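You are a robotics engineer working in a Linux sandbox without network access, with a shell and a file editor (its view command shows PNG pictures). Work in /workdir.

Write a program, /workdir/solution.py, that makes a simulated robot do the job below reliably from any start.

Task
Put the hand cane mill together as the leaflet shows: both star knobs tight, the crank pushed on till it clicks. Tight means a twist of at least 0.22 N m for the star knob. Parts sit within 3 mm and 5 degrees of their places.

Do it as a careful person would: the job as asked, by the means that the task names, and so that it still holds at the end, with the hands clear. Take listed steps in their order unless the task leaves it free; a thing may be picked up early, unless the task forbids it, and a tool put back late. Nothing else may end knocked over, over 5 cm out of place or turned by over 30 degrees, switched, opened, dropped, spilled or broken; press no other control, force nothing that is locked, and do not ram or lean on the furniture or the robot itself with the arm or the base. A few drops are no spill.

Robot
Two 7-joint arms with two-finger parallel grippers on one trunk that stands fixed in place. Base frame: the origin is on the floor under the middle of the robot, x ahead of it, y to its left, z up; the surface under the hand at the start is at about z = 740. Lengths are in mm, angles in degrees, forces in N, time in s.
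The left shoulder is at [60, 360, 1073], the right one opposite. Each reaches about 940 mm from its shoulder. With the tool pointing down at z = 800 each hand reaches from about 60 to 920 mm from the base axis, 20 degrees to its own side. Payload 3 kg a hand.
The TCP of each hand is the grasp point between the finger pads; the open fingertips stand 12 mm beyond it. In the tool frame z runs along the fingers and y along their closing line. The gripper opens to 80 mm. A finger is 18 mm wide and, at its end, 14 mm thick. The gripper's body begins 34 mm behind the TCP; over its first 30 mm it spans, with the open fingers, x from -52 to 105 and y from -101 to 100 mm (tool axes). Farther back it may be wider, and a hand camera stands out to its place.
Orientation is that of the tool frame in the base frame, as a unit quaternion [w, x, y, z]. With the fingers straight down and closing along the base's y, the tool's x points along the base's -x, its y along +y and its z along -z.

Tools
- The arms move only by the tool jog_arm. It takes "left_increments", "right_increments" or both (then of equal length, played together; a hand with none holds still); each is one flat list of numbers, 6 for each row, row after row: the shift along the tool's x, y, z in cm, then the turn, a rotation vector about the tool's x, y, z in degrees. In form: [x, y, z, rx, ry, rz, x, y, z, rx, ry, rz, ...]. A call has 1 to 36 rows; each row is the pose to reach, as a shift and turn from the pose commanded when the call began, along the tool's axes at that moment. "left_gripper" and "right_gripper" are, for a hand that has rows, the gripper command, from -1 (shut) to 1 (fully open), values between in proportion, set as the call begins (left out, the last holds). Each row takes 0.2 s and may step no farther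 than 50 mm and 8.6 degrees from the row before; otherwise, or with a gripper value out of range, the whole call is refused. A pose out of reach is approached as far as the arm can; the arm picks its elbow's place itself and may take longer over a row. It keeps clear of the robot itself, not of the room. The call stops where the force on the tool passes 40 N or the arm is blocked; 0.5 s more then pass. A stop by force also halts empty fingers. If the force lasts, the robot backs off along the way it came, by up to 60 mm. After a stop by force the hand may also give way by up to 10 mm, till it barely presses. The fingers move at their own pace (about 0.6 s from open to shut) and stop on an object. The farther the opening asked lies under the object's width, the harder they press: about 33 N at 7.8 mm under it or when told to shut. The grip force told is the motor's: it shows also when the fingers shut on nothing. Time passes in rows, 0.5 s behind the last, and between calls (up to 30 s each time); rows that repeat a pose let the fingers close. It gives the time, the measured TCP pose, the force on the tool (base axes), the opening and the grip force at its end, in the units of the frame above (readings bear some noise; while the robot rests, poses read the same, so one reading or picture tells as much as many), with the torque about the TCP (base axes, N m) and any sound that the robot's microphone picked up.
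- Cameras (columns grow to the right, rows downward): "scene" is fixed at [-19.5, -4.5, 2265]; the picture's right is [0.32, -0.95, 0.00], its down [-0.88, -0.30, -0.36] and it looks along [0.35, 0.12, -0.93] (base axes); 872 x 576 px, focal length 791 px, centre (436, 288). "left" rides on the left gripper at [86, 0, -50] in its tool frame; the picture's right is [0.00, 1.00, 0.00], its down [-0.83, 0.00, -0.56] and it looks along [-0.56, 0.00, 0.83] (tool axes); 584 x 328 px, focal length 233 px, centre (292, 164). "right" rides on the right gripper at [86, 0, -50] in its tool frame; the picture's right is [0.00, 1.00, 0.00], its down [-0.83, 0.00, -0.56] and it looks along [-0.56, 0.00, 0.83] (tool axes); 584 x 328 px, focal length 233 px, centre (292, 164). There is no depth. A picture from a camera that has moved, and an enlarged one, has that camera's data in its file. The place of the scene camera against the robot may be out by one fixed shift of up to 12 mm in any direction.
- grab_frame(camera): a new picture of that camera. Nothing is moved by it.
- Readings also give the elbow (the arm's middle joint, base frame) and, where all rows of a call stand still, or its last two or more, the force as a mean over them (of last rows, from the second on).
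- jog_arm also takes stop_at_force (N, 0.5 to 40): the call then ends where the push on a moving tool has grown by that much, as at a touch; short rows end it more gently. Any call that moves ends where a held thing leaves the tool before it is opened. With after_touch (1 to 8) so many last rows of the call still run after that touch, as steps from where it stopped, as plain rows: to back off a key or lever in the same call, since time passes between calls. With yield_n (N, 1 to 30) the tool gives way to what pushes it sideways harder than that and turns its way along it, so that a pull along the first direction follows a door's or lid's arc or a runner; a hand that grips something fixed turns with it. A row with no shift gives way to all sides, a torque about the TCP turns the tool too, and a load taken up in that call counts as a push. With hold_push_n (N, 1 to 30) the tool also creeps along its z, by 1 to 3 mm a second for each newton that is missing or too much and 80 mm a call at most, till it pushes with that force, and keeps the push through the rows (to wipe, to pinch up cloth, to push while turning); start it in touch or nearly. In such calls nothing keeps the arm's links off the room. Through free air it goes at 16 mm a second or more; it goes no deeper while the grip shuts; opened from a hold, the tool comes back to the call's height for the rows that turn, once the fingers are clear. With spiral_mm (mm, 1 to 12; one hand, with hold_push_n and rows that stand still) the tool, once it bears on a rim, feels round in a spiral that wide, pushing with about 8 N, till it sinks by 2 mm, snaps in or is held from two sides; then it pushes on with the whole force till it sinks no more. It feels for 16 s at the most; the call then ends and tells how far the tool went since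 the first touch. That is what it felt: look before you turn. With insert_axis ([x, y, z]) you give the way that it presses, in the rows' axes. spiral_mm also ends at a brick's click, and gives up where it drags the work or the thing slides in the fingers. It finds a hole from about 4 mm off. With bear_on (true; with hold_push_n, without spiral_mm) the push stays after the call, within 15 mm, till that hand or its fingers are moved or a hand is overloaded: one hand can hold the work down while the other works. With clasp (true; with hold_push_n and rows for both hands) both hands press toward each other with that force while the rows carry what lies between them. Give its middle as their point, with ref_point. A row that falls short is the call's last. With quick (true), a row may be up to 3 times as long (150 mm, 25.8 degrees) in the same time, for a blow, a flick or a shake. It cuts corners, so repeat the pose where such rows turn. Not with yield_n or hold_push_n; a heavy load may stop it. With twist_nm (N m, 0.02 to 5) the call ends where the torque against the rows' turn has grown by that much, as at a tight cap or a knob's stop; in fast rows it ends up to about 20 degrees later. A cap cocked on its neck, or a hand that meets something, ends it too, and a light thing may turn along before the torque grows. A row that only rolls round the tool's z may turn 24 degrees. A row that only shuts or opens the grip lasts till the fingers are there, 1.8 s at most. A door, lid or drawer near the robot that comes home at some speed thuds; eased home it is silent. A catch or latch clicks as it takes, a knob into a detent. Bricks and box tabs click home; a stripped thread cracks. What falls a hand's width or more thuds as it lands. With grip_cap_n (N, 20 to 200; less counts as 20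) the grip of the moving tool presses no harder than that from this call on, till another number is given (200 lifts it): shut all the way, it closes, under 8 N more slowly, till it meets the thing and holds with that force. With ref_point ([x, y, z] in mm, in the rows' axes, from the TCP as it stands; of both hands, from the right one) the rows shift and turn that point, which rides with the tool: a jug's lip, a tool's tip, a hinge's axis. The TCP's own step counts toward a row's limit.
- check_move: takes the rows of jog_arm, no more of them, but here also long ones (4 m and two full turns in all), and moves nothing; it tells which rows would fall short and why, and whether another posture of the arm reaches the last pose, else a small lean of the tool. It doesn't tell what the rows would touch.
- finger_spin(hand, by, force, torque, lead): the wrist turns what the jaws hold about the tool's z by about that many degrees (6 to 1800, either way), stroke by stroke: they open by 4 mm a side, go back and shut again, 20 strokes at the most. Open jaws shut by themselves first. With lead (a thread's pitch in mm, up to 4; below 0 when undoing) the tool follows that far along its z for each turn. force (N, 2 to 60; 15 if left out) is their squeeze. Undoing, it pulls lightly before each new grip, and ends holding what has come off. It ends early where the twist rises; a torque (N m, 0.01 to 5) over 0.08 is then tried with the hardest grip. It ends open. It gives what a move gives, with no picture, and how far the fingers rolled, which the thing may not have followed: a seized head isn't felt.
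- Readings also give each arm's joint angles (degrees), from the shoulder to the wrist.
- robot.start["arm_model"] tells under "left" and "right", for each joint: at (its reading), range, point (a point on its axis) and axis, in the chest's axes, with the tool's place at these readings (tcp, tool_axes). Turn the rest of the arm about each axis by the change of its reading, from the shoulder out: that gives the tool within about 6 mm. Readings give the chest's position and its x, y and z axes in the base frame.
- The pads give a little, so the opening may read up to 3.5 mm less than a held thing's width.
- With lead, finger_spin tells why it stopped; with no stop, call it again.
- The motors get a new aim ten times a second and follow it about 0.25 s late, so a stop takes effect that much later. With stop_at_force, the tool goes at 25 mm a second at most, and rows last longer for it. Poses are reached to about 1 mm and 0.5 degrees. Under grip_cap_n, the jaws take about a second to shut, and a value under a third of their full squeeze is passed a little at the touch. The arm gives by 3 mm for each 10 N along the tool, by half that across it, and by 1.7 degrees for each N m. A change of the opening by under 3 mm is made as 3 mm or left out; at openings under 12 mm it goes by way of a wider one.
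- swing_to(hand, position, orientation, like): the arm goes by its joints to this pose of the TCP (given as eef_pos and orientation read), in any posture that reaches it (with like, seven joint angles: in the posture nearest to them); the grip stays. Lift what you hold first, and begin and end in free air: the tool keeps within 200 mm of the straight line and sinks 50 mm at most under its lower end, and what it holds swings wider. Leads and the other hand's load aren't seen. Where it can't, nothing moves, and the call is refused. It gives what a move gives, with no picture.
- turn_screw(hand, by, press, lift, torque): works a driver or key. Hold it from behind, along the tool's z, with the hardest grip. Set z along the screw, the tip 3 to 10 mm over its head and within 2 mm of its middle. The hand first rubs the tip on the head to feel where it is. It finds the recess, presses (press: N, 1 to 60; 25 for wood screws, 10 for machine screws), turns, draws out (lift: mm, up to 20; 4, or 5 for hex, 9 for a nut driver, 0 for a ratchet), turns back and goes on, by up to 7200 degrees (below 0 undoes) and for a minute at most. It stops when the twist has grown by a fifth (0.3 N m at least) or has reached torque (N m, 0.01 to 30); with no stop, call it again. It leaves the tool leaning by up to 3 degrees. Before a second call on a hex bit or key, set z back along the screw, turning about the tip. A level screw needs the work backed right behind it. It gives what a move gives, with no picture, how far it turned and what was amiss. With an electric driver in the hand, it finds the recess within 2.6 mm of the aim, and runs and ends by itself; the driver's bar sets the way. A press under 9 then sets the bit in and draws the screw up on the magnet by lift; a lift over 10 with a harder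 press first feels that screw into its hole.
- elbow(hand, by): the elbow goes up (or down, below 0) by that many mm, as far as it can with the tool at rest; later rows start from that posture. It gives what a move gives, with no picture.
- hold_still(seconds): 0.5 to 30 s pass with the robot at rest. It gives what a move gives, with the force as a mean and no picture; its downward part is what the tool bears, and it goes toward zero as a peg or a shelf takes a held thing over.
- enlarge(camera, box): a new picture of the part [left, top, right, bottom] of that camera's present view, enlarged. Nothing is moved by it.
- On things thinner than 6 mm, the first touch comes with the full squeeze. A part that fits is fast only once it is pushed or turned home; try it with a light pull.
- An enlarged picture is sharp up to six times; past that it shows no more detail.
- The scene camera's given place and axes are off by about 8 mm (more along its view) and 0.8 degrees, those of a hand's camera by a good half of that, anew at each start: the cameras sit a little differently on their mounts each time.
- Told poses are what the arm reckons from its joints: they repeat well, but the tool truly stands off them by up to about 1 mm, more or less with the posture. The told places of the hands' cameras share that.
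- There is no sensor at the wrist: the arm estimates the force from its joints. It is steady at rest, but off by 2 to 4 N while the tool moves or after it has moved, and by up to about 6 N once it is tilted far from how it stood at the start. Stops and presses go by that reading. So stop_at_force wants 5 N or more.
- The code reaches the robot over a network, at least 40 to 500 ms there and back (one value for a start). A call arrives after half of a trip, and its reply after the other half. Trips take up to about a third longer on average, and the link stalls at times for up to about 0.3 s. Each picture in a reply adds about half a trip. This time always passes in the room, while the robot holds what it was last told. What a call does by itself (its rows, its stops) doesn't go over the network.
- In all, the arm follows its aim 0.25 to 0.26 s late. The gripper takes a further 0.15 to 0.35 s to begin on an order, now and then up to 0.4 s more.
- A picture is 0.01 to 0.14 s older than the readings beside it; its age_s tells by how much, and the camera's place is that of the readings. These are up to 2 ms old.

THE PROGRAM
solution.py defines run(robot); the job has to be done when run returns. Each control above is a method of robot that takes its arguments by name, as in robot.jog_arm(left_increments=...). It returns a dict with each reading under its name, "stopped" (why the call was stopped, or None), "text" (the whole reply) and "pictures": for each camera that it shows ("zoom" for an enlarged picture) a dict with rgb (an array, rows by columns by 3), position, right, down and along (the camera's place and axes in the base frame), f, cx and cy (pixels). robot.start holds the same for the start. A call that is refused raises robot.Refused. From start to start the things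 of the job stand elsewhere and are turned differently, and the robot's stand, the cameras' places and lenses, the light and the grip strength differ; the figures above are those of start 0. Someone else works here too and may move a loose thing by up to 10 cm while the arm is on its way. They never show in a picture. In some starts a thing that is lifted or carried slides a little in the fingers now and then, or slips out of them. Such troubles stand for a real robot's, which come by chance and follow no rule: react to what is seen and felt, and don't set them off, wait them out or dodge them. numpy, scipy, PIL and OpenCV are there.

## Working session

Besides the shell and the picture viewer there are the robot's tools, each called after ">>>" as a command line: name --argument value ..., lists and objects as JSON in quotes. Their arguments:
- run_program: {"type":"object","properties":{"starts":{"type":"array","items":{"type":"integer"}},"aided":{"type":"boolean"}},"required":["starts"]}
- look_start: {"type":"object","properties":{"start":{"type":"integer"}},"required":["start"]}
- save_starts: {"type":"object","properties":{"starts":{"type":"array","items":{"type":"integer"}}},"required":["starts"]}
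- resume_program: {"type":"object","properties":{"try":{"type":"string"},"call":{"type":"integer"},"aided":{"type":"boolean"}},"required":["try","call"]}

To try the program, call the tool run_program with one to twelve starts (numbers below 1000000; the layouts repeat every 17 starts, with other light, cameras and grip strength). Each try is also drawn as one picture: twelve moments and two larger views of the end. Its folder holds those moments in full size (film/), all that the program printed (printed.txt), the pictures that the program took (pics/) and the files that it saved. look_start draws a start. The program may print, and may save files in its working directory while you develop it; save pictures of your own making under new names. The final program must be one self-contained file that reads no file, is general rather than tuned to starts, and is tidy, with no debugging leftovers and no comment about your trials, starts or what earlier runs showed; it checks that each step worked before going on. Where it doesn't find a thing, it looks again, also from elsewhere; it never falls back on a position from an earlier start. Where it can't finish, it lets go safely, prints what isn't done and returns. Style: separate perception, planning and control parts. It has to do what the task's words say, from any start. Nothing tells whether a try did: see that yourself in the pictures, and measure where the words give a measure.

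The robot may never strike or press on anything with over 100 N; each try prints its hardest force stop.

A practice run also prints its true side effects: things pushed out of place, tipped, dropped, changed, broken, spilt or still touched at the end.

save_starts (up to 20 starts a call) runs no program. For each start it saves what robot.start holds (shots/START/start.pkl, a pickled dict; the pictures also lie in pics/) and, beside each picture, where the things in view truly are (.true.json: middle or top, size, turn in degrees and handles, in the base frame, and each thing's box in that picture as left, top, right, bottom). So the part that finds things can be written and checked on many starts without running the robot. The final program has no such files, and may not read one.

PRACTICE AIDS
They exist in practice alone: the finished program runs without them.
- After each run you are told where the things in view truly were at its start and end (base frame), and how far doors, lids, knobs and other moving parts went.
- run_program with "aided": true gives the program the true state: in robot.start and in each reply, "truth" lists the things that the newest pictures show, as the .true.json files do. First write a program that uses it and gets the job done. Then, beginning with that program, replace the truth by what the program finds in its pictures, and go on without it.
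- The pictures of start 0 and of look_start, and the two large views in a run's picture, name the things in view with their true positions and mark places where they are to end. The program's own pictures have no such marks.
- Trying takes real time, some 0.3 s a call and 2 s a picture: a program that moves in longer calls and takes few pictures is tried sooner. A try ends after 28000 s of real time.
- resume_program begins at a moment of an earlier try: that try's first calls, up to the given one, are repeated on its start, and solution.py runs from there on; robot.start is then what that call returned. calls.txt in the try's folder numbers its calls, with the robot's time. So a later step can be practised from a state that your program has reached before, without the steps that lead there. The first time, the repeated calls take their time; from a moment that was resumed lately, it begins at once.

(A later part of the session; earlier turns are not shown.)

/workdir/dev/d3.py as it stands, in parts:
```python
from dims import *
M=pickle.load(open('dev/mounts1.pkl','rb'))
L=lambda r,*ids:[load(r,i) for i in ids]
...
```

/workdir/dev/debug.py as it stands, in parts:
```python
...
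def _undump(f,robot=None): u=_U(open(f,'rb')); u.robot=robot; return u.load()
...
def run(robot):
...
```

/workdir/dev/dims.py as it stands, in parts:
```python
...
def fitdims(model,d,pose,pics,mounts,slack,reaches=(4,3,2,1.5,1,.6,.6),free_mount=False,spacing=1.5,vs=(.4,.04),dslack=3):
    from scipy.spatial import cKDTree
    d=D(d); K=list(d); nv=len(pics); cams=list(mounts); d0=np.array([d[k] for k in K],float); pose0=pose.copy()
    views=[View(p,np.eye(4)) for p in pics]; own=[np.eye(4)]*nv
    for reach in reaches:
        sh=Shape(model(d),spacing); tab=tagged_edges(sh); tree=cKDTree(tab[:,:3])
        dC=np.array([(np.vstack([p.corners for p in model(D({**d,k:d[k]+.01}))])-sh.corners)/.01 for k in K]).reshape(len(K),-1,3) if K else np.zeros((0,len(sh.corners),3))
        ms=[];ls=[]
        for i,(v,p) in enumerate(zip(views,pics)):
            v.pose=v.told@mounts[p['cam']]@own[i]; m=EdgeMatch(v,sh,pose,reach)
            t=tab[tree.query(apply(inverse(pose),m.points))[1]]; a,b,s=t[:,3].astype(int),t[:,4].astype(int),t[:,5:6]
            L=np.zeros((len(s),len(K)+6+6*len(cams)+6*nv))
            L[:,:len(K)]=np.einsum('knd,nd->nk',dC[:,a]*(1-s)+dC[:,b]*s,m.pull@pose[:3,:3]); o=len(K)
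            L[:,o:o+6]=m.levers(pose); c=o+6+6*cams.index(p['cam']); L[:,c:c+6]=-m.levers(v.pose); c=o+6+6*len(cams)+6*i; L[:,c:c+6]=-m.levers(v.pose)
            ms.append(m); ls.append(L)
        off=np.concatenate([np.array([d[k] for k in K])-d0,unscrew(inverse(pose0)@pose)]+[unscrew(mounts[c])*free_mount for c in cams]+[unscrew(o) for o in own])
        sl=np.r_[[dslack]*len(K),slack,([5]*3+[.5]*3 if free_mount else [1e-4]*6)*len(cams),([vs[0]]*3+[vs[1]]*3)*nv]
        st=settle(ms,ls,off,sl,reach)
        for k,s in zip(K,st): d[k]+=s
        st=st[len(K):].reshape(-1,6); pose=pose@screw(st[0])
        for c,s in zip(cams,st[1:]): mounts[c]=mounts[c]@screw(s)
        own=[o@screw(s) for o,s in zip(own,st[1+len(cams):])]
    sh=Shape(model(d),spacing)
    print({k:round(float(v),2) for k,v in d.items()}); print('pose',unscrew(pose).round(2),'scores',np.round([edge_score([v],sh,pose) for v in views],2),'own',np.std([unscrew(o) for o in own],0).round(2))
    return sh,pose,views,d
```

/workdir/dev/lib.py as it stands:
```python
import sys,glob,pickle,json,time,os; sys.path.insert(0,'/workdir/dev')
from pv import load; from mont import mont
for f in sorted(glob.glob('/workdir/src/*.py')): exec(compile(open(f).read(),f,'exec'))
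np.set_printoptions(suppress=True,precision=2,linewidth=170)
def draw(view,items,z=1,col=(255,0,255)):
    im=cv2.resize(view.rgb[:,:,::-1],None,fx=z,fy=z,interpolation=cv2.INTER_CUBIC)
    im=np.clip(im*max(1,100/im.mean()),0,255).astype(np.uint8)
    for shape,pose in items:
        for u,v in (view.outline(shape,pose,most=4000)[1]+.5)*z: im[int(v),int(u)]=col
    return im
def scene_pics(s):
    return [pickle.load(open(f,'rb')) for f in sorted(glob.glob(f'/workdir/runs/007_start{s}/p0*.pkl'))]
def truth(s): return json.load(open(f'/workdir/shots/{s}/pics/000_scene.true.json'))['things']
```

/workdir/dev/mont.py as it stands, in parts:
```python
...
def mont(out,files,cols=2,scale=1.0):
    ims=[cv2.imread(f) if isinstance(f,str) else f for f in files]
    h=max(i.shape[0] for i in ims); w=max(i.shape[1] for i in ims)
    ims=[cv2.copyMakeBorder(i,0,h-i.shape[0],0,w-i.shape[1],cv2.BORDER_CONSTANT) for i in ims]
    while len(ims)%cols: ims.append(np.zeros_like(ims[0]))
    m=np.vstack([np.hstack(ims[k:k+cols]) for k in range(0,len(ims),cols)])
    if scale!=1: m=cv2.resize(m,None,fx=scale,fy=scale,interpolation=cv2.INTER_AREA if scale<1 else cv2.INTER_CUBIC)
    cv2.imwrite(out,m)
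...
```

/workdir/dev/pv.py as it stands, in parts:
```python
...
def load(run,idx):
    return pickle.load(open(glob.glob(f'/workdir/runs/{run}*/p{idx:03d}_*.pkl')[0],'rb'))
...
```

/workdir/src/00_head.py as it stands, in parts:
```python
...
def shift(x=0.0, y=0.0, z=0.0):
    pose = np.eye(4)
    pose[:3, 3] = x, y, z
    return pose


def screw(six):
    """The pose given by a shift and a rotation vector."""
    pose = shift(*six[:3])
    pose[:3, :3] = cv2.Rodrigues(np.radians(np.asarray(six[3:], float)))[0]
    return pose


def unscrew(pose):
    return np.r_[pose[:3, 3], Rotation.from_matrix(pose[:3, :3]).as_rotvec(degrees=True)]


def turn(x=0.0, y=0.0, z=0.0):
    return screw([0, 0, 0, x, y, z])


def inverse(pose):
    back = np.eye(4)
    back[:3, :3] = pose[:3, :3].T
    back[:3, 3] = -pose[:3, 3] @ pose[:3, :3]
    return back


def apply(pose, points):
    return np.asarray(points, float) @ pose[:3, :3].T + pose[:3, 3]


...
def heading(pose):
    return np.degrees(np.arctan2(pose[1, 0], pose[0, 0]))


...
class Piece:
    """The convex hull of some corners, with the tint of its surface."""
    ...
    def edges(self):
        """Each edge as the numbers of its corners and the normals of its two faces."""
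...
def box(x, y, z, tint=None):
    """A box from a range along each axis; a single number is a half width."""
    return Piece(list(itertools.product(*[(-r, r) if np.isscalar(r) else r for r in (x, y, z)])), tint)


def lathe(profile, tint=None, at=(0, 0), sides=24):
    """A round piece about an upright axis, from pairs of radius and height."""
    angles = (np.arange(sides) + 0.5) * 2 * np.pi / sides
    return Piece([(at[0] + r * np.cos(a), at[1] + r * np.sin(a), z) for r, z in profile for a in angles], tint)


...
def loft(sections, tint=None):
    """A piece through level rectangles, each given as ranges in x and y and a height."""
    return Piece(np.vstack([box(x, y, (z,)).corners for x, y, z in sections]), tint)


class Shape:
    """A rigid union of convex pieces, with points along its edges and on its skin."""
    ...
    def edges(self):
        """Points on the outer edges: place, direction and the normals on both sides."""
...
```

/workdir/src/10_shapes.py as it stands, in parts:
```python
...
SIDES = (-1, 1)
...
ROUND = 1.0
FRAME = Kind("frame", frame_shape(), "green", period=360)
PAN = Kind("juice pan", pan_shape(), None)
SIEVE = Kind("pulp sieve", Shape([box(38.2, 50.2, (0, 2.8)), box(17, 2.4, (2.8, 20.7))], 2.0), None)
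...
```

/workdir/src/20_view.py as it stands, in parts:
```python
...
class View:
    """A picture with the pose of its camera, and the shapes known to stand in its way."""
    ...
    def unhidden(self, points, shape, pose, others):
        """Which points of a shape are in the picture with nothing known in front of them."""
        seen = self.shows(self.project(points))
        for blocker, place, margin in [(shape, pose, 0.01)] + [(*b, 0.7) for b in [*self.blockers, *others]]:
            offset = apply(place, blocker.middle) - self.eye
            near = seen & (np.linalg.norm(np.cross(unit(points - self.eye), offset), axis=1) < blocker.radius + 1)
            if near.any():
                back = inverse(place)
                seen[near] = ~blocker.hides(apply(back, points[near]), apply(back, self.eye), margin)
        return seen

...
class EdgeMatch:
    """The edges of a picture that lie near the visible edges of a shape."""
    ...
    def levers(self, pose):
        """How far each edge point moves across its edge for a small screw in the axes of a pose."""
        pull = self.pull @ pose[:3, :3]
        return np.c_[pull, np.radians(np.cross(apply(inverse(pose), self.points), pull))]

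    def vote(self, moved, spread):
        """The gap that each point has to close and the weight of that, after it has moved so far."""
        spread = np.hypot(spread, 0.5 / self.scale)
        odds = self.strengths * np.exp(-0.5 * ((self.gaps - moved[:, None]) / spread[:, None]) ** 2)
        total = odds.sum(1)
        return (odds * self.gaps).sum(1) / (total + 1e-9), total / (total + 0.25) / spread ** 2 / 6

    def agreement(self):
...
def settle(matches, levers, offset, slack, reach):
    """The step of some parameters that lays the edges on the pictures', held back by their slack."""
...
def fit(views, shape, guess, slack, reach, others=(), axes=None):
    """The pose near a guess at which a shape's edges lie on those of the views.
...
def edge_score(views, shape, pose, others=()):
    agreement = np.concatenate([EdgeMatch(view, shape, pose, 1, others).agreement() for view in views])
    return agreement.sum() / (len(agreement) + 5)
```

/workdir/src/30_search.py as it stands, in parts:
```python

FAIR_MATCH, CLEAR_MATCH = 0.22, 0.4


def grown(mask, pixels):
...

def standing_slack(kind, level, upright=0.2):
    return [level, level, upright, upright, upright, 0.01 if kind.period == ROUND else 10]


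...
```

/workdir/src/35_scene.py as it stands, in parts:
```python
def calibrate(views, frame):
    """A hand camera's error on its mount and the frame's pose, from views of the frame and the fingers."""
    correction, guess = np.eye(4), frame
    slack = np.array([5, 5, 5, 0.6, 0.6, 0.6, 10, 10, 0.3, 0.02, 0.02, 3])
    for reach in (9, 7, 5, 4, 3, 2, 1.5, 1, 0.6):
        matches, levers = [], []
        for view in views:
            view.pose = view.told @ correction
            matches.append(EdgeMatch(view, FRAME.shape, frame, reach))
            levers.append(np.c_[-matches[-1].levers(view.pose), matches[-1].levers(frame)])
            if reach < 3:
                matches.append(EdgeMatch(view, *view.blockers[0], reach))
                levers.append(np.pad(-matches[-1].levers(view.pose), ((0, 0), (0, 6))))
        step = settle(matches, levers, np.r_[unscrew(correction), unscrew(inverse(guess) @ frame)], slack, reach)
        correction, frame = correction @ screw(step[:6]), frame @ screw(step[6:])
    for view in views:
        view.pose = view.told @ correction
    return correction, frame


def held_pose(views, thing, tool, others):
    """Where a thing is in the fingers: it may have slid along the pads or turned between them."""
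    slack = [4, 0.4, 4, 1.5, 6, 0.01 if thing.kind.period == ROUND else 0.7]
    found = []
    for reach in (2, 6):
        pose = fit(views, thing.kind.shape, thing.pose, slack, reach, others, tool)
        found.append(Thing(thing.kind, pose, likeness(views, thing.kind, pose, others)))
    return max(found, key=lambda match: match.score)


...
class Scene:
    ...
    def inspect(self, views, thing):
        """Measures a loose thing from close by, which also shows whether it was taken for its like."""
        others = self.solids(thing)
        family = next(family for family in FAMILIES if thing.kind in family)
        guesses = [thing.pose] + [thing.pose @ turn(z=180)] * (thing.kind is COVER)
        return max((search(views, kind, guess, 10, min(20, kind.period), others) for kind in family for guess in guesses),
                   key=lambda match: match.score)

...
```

View /workdir/view/a.jpg

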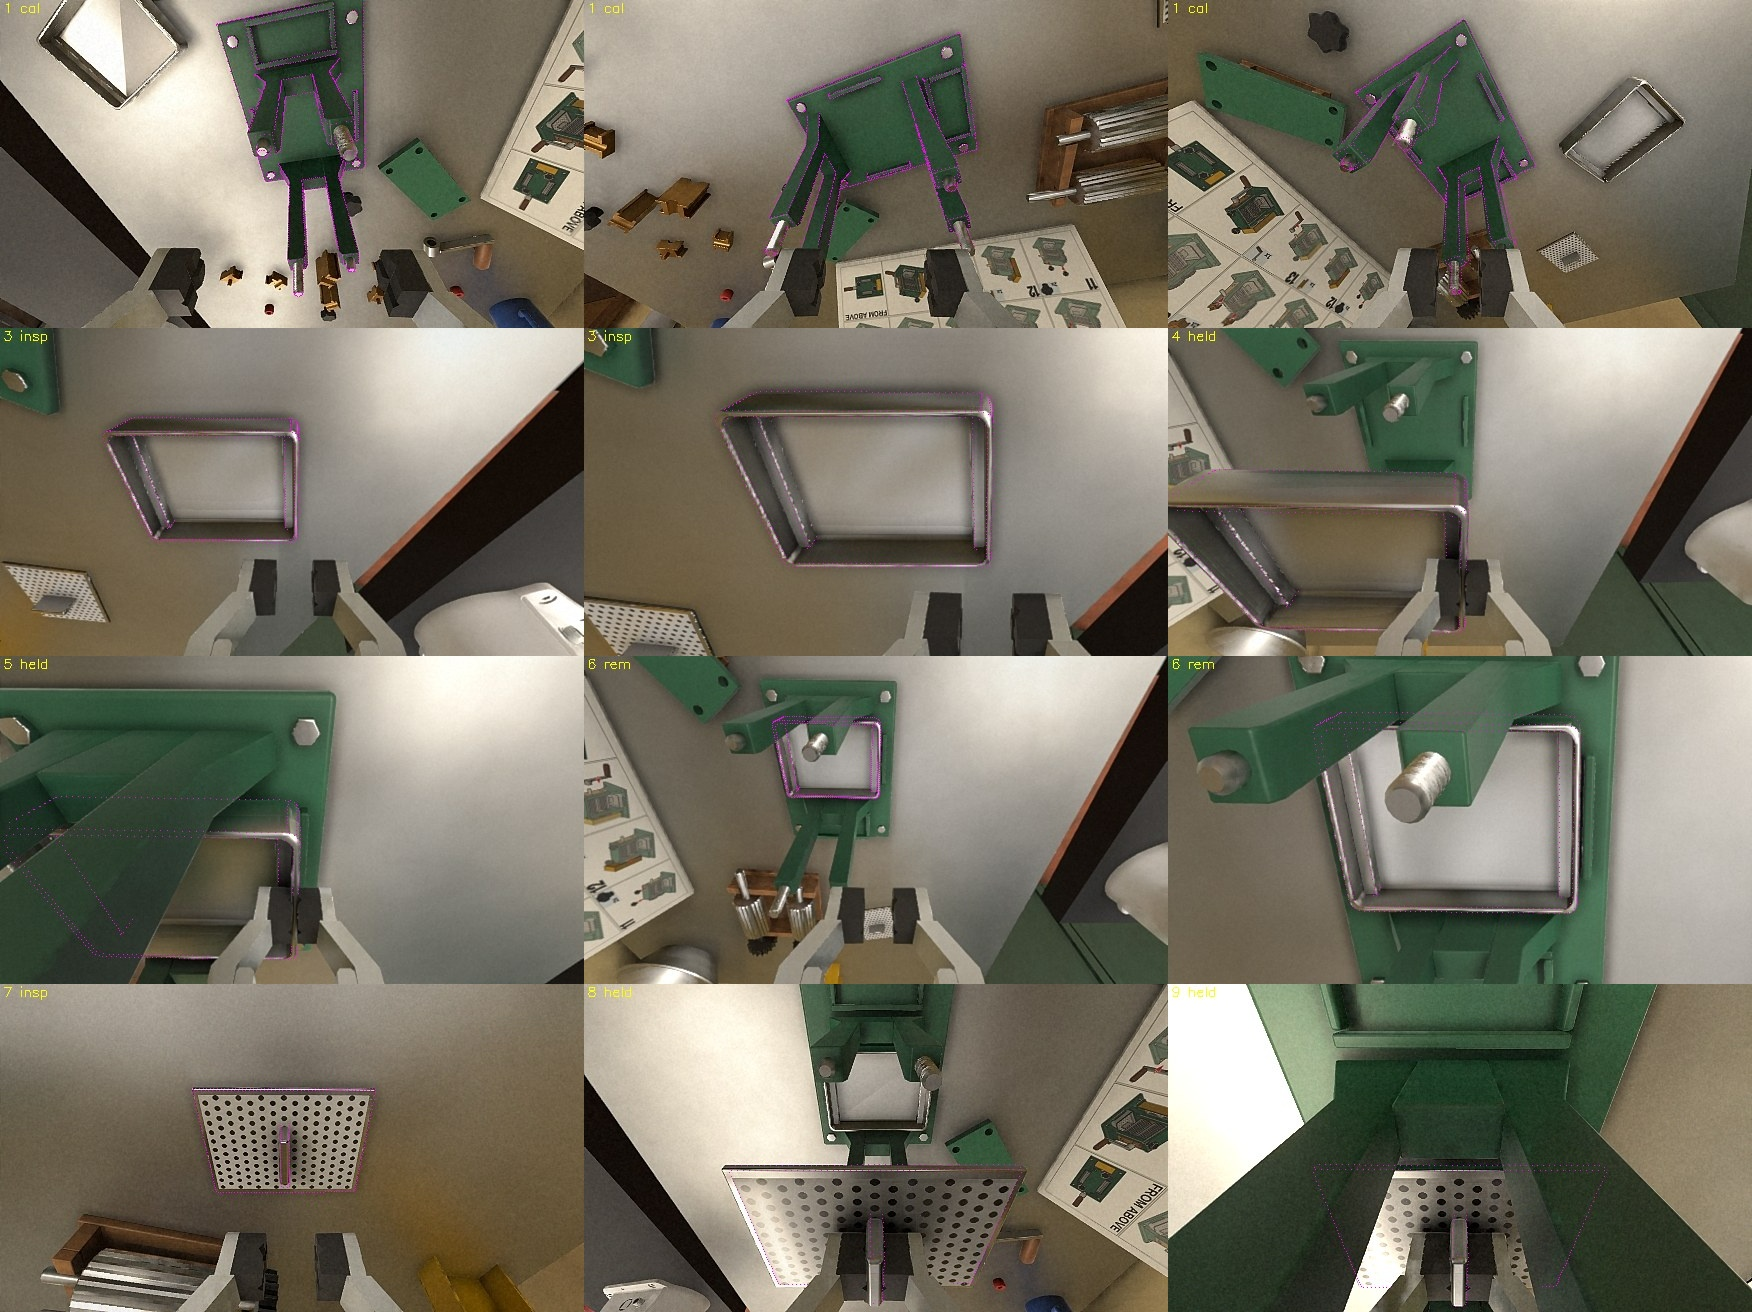

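```bash
cd /workdir && python3 - <<'E'
s=open('src/20_view.py').read()
s=s.replace('''total / (total + 0.25) / spread ** 2 / 6
''','''total / (total + 0.25) / spread ** 2 / (6 + len(total) / 25)
''')
open('src/20_view.py','w').write(s)
s=open('src/30_search.py').read()
s=s.replace('''def standing_slack(kind, level, upright=0.2):
    return [level, level, upright, upright, upright, 0.01 if kind.period == ROUND else 10]''','''def standing_slack(kind, level):
    return [level, level, FIXED, FIXED, FIXED, FIXED if kind.period == ROUND else 10]''').replace("FAIR_MATCH, CLEAR_MATCH = 0.22, 0.4\n","FAIR_MATCH, CLEAR_MATCH = 0.22, 0.4\nFIXED = 0.001\n")
open('src/30_search.py','w').write(s)
s=open('src/35_scene.py').read()
s=s.replace("10, 10, 0.3, 0.02, 0.02, 3]","10, 10, 0.5, 0.03, 0.03, 3]").replace("0.01 if thing","FIXED if thing")
open('src/35_scene.py','w').write(s)
s=open('dev/lib.py').read()
s+='''
_dbg=open('/workdir/dev/debug.py').read(); exec(_dbg[:_dbg.index('_run=run')])
def dbg(run,i): return _undump(f"/workdir/runs/{run.replace('_','_start')}/dbg/{i:03d}.pkl")
def level(p,z): return shift(*p[:2,3],z)@turn(z=heading(p))
V=_v
'''
open('dev/lib.py','w').write(s)
E
cat > dev/dims2.py <<'E'
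from lib import *
class D(dict):
    __getattr__=dict.__getitem__
def tagged_edges(shape):
    tab=[];off=0
    for piece in shape.pieces:
        for i,j,a,b in piece.edges():
            s,sp=piece.corners[i],piece.corners[j]-piece.corners[i]; c=max(1,round(np.linalg.norm(sp)/shape.spacing))
            for k in range(c): tab.append((*(s+sp*(k+.5)/c),off+i,off+j,(k+.5)/c))
        off+=len(piece.corners)
    return np.array(tab)
def fitdims(model,d,groups,reaches=(3,2,2,1.5,1,1,.6,.6),spacing=1.5,dslack=2,vs=(.001,.001)):
    "groups: list of dict(views,pose,slack,others); every view has own small slack vs"
    d=D(d); K=list(d); d0=np.array([d[k] for k in K],float); allv=[(g,v) for g in groups for v in g['views']]
    p0=[g['pose'].copy() for g in groups]; v0=[v.pose.copy() for _,v in allv]; n=len(K)+6*len(groups)+6*len(allv)
    for reach in reaches:
        sh=Shape(model(d),spacing); tab=tagged_edges(sh); tree=cKDTree(tab[:,:3])
        dC=np.array([(np.vstack([p.corners for p in model(D({**d,k:d[k]+.01}))])-sh.corners)/.01 for k in K]); ms=[];ls=[]
        for i,(g,v) in enumerate(allv):
            pose=g['pose']; m=EdgeMatch(v,sh,pose,reach,g.get('others',()))
            if not len(m.points): continue
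            t=tab[tree.query(apply(inverse(pose),m.points))[1]]; a,b,s=t[:,3].astype(int),t[:,4].astype(int),t[:,5:6]
            L=np.zeros((len(s),n)); L[:,:len(K)]=np.einsum('knd,nd->nk',dC[:,a]*(1-s)+dC[:,b]*s,m.pull@pose[:3,:3])
            o=len(K)+6*[id(x) for x in groups].index(id(g)); L[:,o:o+6]=m.levers(pose); c=len(K)+6*len(groups)+6*i; L[:,c:c+6]=-m.levers(v.pose); ms.append(m); ls.append(L)
        off=np.concatenate([np.array([d[k] for k in K])-d0]+[unscrew(inverse(p)@g['pose']) for p,g in zip(p0,groups)]+[unscrew(inverse(p)@v.pose) for p,(_,v) in zip(v0,allv)])
        sl=np.concatenate([[dslack]*len(K)]+[g['slack'] for g in groups]+[[vs[0]]*3+[vs[1]]*3]*len(allv))
        st=settle(ms,ls,off,sl,reach)
        for k,s in zip(K,st): d[k]+=s
        st=st[len(K):].reshape(-1,6)
        for g,s in zip(groups,st): g['pose']=g['pose']@screw(s)
        for (_,v),s in zip(allv,st[len(groups):]): v.pose=v.pose@screw(s)
    sh=Shape(model(d),spacing)
    print({k:round(float(v),2) for k,v in d.items()}); print('scores',V([edge_score([v],sh,g['pose'],g.get('others',())) for g,v in allv],2))
    return sh,d
E
cat > dev/t.py <<'E'
from dims2 import *
for r in('008_10','008_11'):
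  for i in(1,2):
    views,fr=dbg(r,i); c,f=calibrate(views,level(fr,740)); print(r,V(unscrew(c),2),V(unscrew(f),2),'%.2f'%edge_score(views,FRAME.shape,f),V([edge_score([v],*v.blockers[0]) for v in views],2))
M=pickle.load(open('dev/mounts1.pkl','rb'))
ims=[]
for r,i,c in(('004',21,(80,140)),('004',21,(330,140)),('003',10,(380,20)),('004',22,(150,50)),('004',23,(160,60)),('004',25,(160,100))):
    ims.append(cv2.resize(load(r,i)['rgb'][c[1]:c[1]+109,c[0]:c[0]+194,::-1],None,fx=3,fy=3,interpolation=cv2.INTER_CUBIC))
ims+=[load('003',13)['rgb'][:,:,::-1],load('004',9)['rgb'][:,:,::-1],load('004',11)['rgb'][:,:,::-1]]
mont('view/a.jpg',ims,3)
E
python3 dev/t.py
```

```text
008_10 [-1.16 1.30 4.03 0.24 -0.11 -0.05] [542.67 199.06 740.03 -0.00 0.00 6.01] 0.64 [0.00 0.00 0.00]
008_10 [2.01 0.34 -13.56 -0.26 0.39 0.21] [543.09 199.07 739.89 -0.01 0.00 5.78] 0.66 [0.00 0.00 0.00]
008_11 [0.89 -1.31 7.39 0.42 -0.04 -0.07] [564.41 145.05 740.06 0.00 0.01 -2.75] 0.61 [0.00 0.00 0.00]
008_11 [0.24 1.09 -7.72 -0.58 -0.24 -0.16] [564.24 145.28 739.93 -0.00 0.01 -3.09] 0.63 [0.00 0.00 0.00]
```

View /workdir/view/a.jpg

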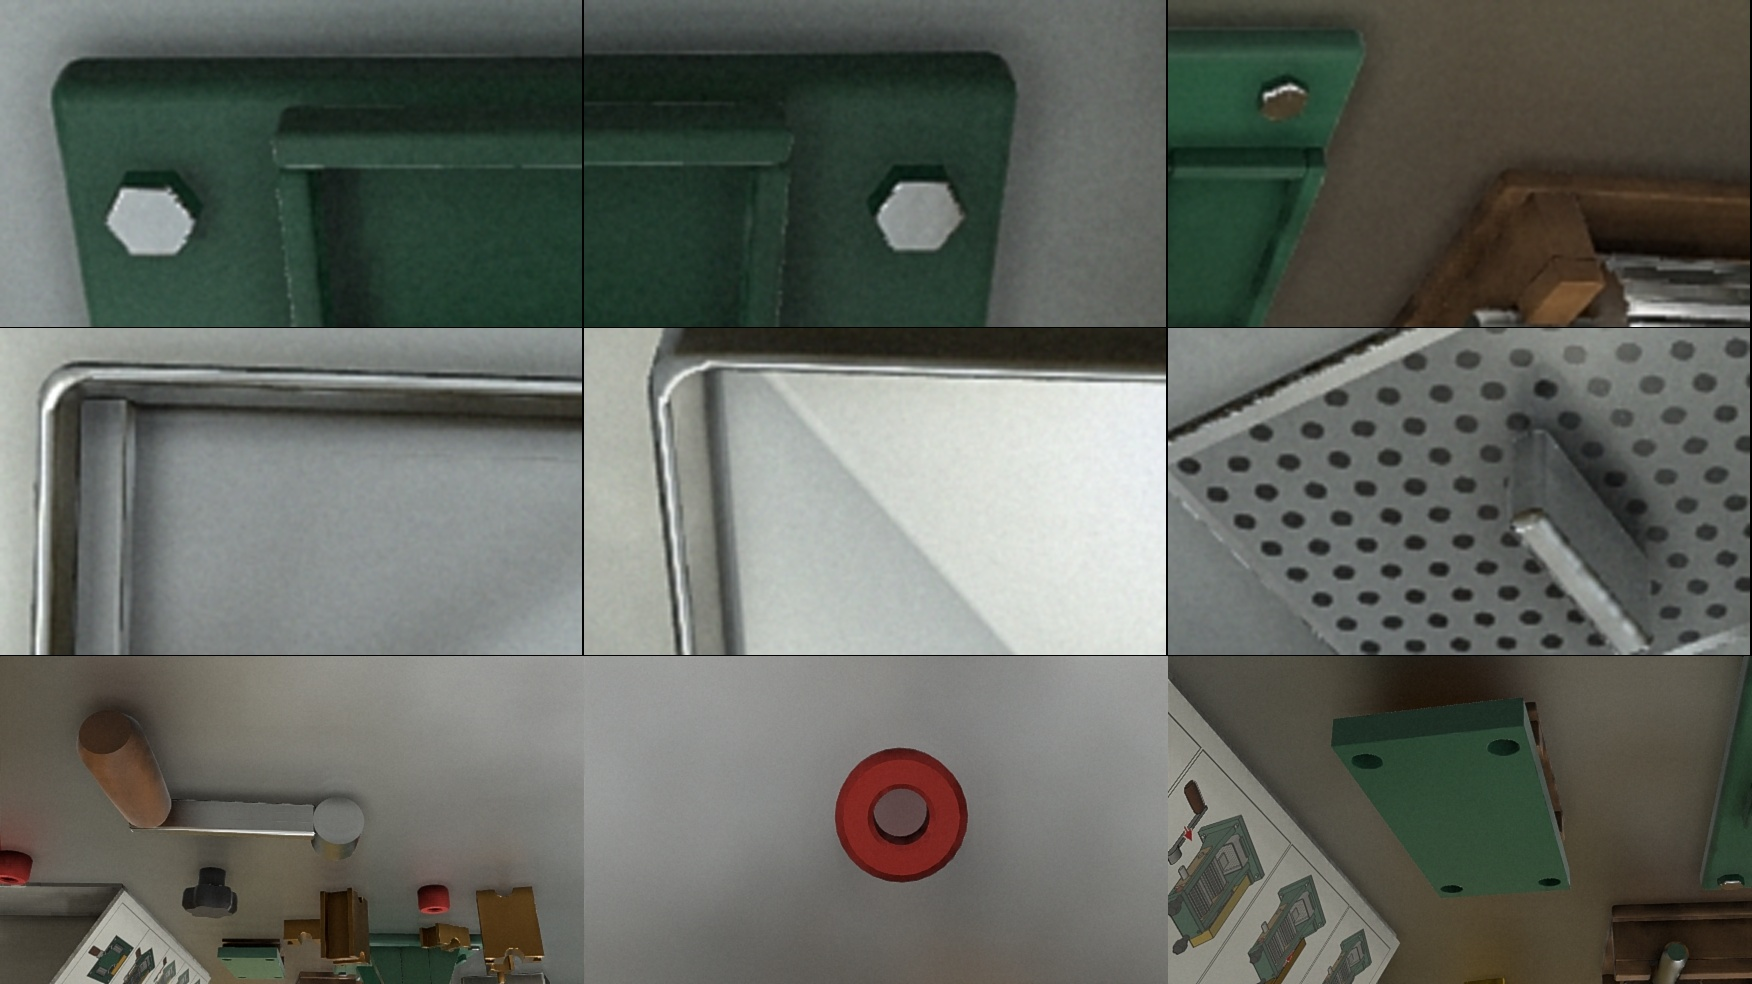

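```bash
cd /workdir && python3 - <<'E'
s=open('src/20_view.py').read()
s=s.replace('''        for blocker, place, margin in [(shape, pose, 0.01)] + [(*b, 0.7) for b in [*self.blockers, *others]]:
''','''        blockers = [(blocker, place, 0.7) for blocker, place in [*self.blockers, *others] if place is not pose]
        for blocker, place, margin in [(shape, pose, 0.01), *blockers]:
''')
open('src/20_view.py','w').write(s)
s=open('src/35_scene.py').read()
s=s.replace("[5, 5, 5, 0.6, 0.6, 0.6, 10, 10, 0.5,","[4, 4, 10, 0.5, 0.5, 0.5, 10, 10, 0.5,").replace("(9, 7, 5, 4, 3, 2, 1.5, 1, 0.6)","(14, 12, 9, 7, 5, 4, 3, 2, 1.5, 1, 0.6)")
open('src/35_scene.py','w').write(s)
E
cat > dev/t.py <<'E'
from dims2 import *
def frame(d):
    P=[loft([(d.px-i,(d.py0+i,d.py1-i),z) for i,z in((d.pb,0),(0,d.pb),(0,10-d.pc),(d.pc,10))])]
    for sy in(-1,1):
        y=(sy*d.uy-d.ut,sy*d.uy+d.ut); yt=(y[0]+d.cy,y[1]-d.cy)
        P.append(loft([(d.fx,y,10),(d.ox,y,d.sz)]))
        for sx in(-1,1):
            x=(sx*d.ix,sx*d.ox)
            P.append(loft([(x,y,d.sz),(x,y,d.cz),((sx*(d.ix+d.cx),sx*d.ox),yt,d.tz)]))
            if sx==sy: P.append(lathe([(d.sr,d.tz),(d.sr,d.stz-2),(d.sr2,d.stz)],at=(sx*d.sx,sy*d.uy),sides=16))
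            else: P.append(lathe([(d.dr,d.tz),(d.dr,d.dz-2),(d.dr2,d.dz)],at=(sx*d.sx,sy*d.uy),sides=16))
            P.append(lathe([(d.br,10),(d.br,d.bz)],at=(sx*d.bx,d.by1 if sy>0 else d.by0),sides=12))
        P.append(box((sy*d.r0,sy*d.r1),d.ry,(10,d.rz)))
        P.append(box((sy*d.k0,sy*d.k1),(d.ky0,d.ky3),(10,d.kz)))
    P+= [box(d.k1,(d.ky0,d.ky1),(10,d.kz)),box(d.k1,(d.ky2,d.ky3),(10,d.kz))]
    return P
d=dict(px=70,py0=-80,py1=117.5,pb=1.5,pc=1.8,uy=58.5,ut=7.85,cy=1.5,fx=44.6,ox=28.8,ix=13.9,sz=52,cz=151,cx=1.65,tz=155,sr=3.9,sr2=3,stz=179.5,dr=3.7,dr2=2.5,dz=164.4,sx=21.35,br=5.2,bz=13,bx=58.5,by0=-66.5,by1=101,r0=57,r1=61.4,ry=30,rz=15,k0=37.3,k1=41.2,ky0=72.25,ky1=76.8,ky2=111,ky3=115.7,kz=16)
G=[]; C={}
for r in('008_10','008_11'):
  for i in(1,2):
    views,fr=dbg(r,i); c,f=calibrate(views,level(fr,740)); print(r,V(unscrew(c),2),V(unscrew(f),2),'%.2f'%edge_score(views,FRAME.shape,f),V([edge_score([v],*v.blockers[0]) for v in views],2))
    G.append(dict(views=views,pose=level(f,740),slack=[1,1,.3,.01,.01,.3])); C[r,i]=c
M=pickle.load(open('dev/mounts1.pkl','rb'))
LV=lambda r,*ids:[View(p,M[p['cam']]) for p in [load(r,i) for i in ids]]
G.append(dict(views=LV('003',*range(2,12),*range(23,32))+LV('004',12,13,14,21),pose=shift(527.5,81.4,739.8)@turn(z=1),slack=[1,1,.3,.01,.01,.3]))
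sh,d=fitdims(frame,d,G,spacing=2.5,vs=(.3,.03)); print([g['pose'][2,3].round(2) for g in G])
def pan(d):
    def ring(x,y,r): o=np.array([(x,y-r),(x-.3*r,y-.3*r),(x-r,y),(r-x,y),(.3*r-x,y-.3*r),(-x,y-r)]); return np.vstack([o,-o])
    R=[(ring(d.x-i,d.y-i,d.r-i),z) for i,z in((d.b,0),(0,d.b),(0,d.h-d.c),(d.c,d.h),(d.t-d.c,d.h),(d.t,d.h-d.c),(d.t,0))]
    return [Piece([(*r[k-j],z) for r,z in R for j in(0,1)]) for k in range(12)]+[box(41,52.6,(0,d.f))]+[box(40.5,(s*d.l,s*52.6),(2,d.lz)) for s in SIDES]
def grp(r,i,cam):
    views,(sc,th)=dbg(r,i)
    for v in views: v.pose=v.told@C[r,cam]
    th.pose=level(th.pose,740); return dict(views=views,pose=sc.inspect(views,th).pose,slack=[2,2,.2,.01,.01,1])
def old(kind,views,pose): return dict(views=views,pose=fit(views,kind.shape,pose,standing_slack(kind,3),3),slack=[2,2,.2,.01,.01,1])
G=[grp(r,3,2) for r in('008_11',)]+[old(PAN,LV('004',22,23)+LV('003',4),shift(342,282,739.8)@turn(z=118))]
sh,d=fitdims(pan,dict(x=43,y=55,r=5,b=1,h=24,c=.6,t=2.5,f=2.5,l=46,lz=13),G,dslack=.7); ims=[draw(v,[(sh,g['pose'])]) for g in G for v in g['views'][:2]][1:]
G=[grp(r,7,1) for r in('008_10','008_11')]+[old(SIEVE,LV('004',24,25),shift(375,444,739.8)@turn(z=60))]
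sh,d=fitdims(lambda d:[box(d.x,d.y,(0,d.t)),box(d.a,d.b,(d.t,d.h))],dict(x=38.5,y=50.5,t=2.8,a=17,b=2.5,h=21),G,dslack=.7); ims+=[draw(g['views'][-1],[(sh,g['pose'])]) for g in G]
mont('view/a.jpg',ims,3)
E
python3 dev/t.py
```

```text
008_10 [-0.99 1.38 4.94 0.35 -0.16 -0.00] [542.75 199.03 739.56 -0.00 0.01 5.94] 0.63 [0.55 0.53 0.58]
008_10 [2.43 0.90 -13.18 -0.13 0.30 0.25] [543.06 199.11 739.81 -0.01 0.00 5.71] 0.66 [0.52 0.57 0.60]
008_11 [1.02 -1.08 7.85 0.52 -0.03 -0.32] [564.46 145.20 739.81 -0.01 0.01 -2.51] 0.60 [0.53 0.50 0.53]
008_11 [-1.11 1.17 -6.95 -0.49 0.12 -0.63] [564.25 145.29 739.60 -0.00 0.01 -2.49] 0.62 [0.50 0.53 0.57]
{'px': 70.21, 'py0': -80.14, 'py1': 117.59, 'pb': 0.88, 'pc': 3.88, 'uy': 58.39, 'ut': 7.8, 'cy': -0.03, 'fx': 44.46, 'ox': 28.76, 'ix': 13.93, 'sz': 51.81, 'cz': 150.72, 'cx': 1.58, 'tz': 154.67, 'sr': 3.89, 'sr2': 3.0, 'stz': 179.25, 'dr': 3.71, 'dr2': 2.49, 'dz': 164.2, 'sx': 21.31, 'br': 5.24, 'bz': 11.96, 'bx': 58.44, 'by0': -66.5, 'by1': 100.74, 'r0': 57.01, 'r1': 61.32, 'ry': 29.84, 'rz': 15.01, 'k0': 37.32, 'k1': 41.15, 'ky0': 72.1, 'ky1': 76.56, 'ky2': 110.84, 'ky3': 115.54, 'kz': 16.28}
scores [0.68 0.64 0.62 0.66 0.65 0.70 0.63 0.62 0.60 0.63 0.59 0.67 0.64 0.63 0.60 0.70 0.71 0.64 0.65 0.67 0.61 0.56 0.60 0.65 0.64 0.65 0.65 0.66 0.65 0.61 0.60 0.65 0.71 0.74 0.68]
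[np.float64(739.82), np.float64(739.94), np.float64(739.97), np.float64(739.82), np.float64(740.01)]
{'x': 43.33, 'y': 54.99, 'r': 4.61, 'b': 0.93, 'h': 21.84, 'c': 1.39, 't': 2.82, 'f': 2.5, 'l': 46.01, 'lz': 11.98}
scores [0.60 0.66 0.69 0.65 0.52]
{'x': 37.94, 'y': 50.04, 't': 2.75, 'a': 17.24, 'b': 1.74, 'h': 20.87}
scores [0.61 0.51 0.77 0.66]
```

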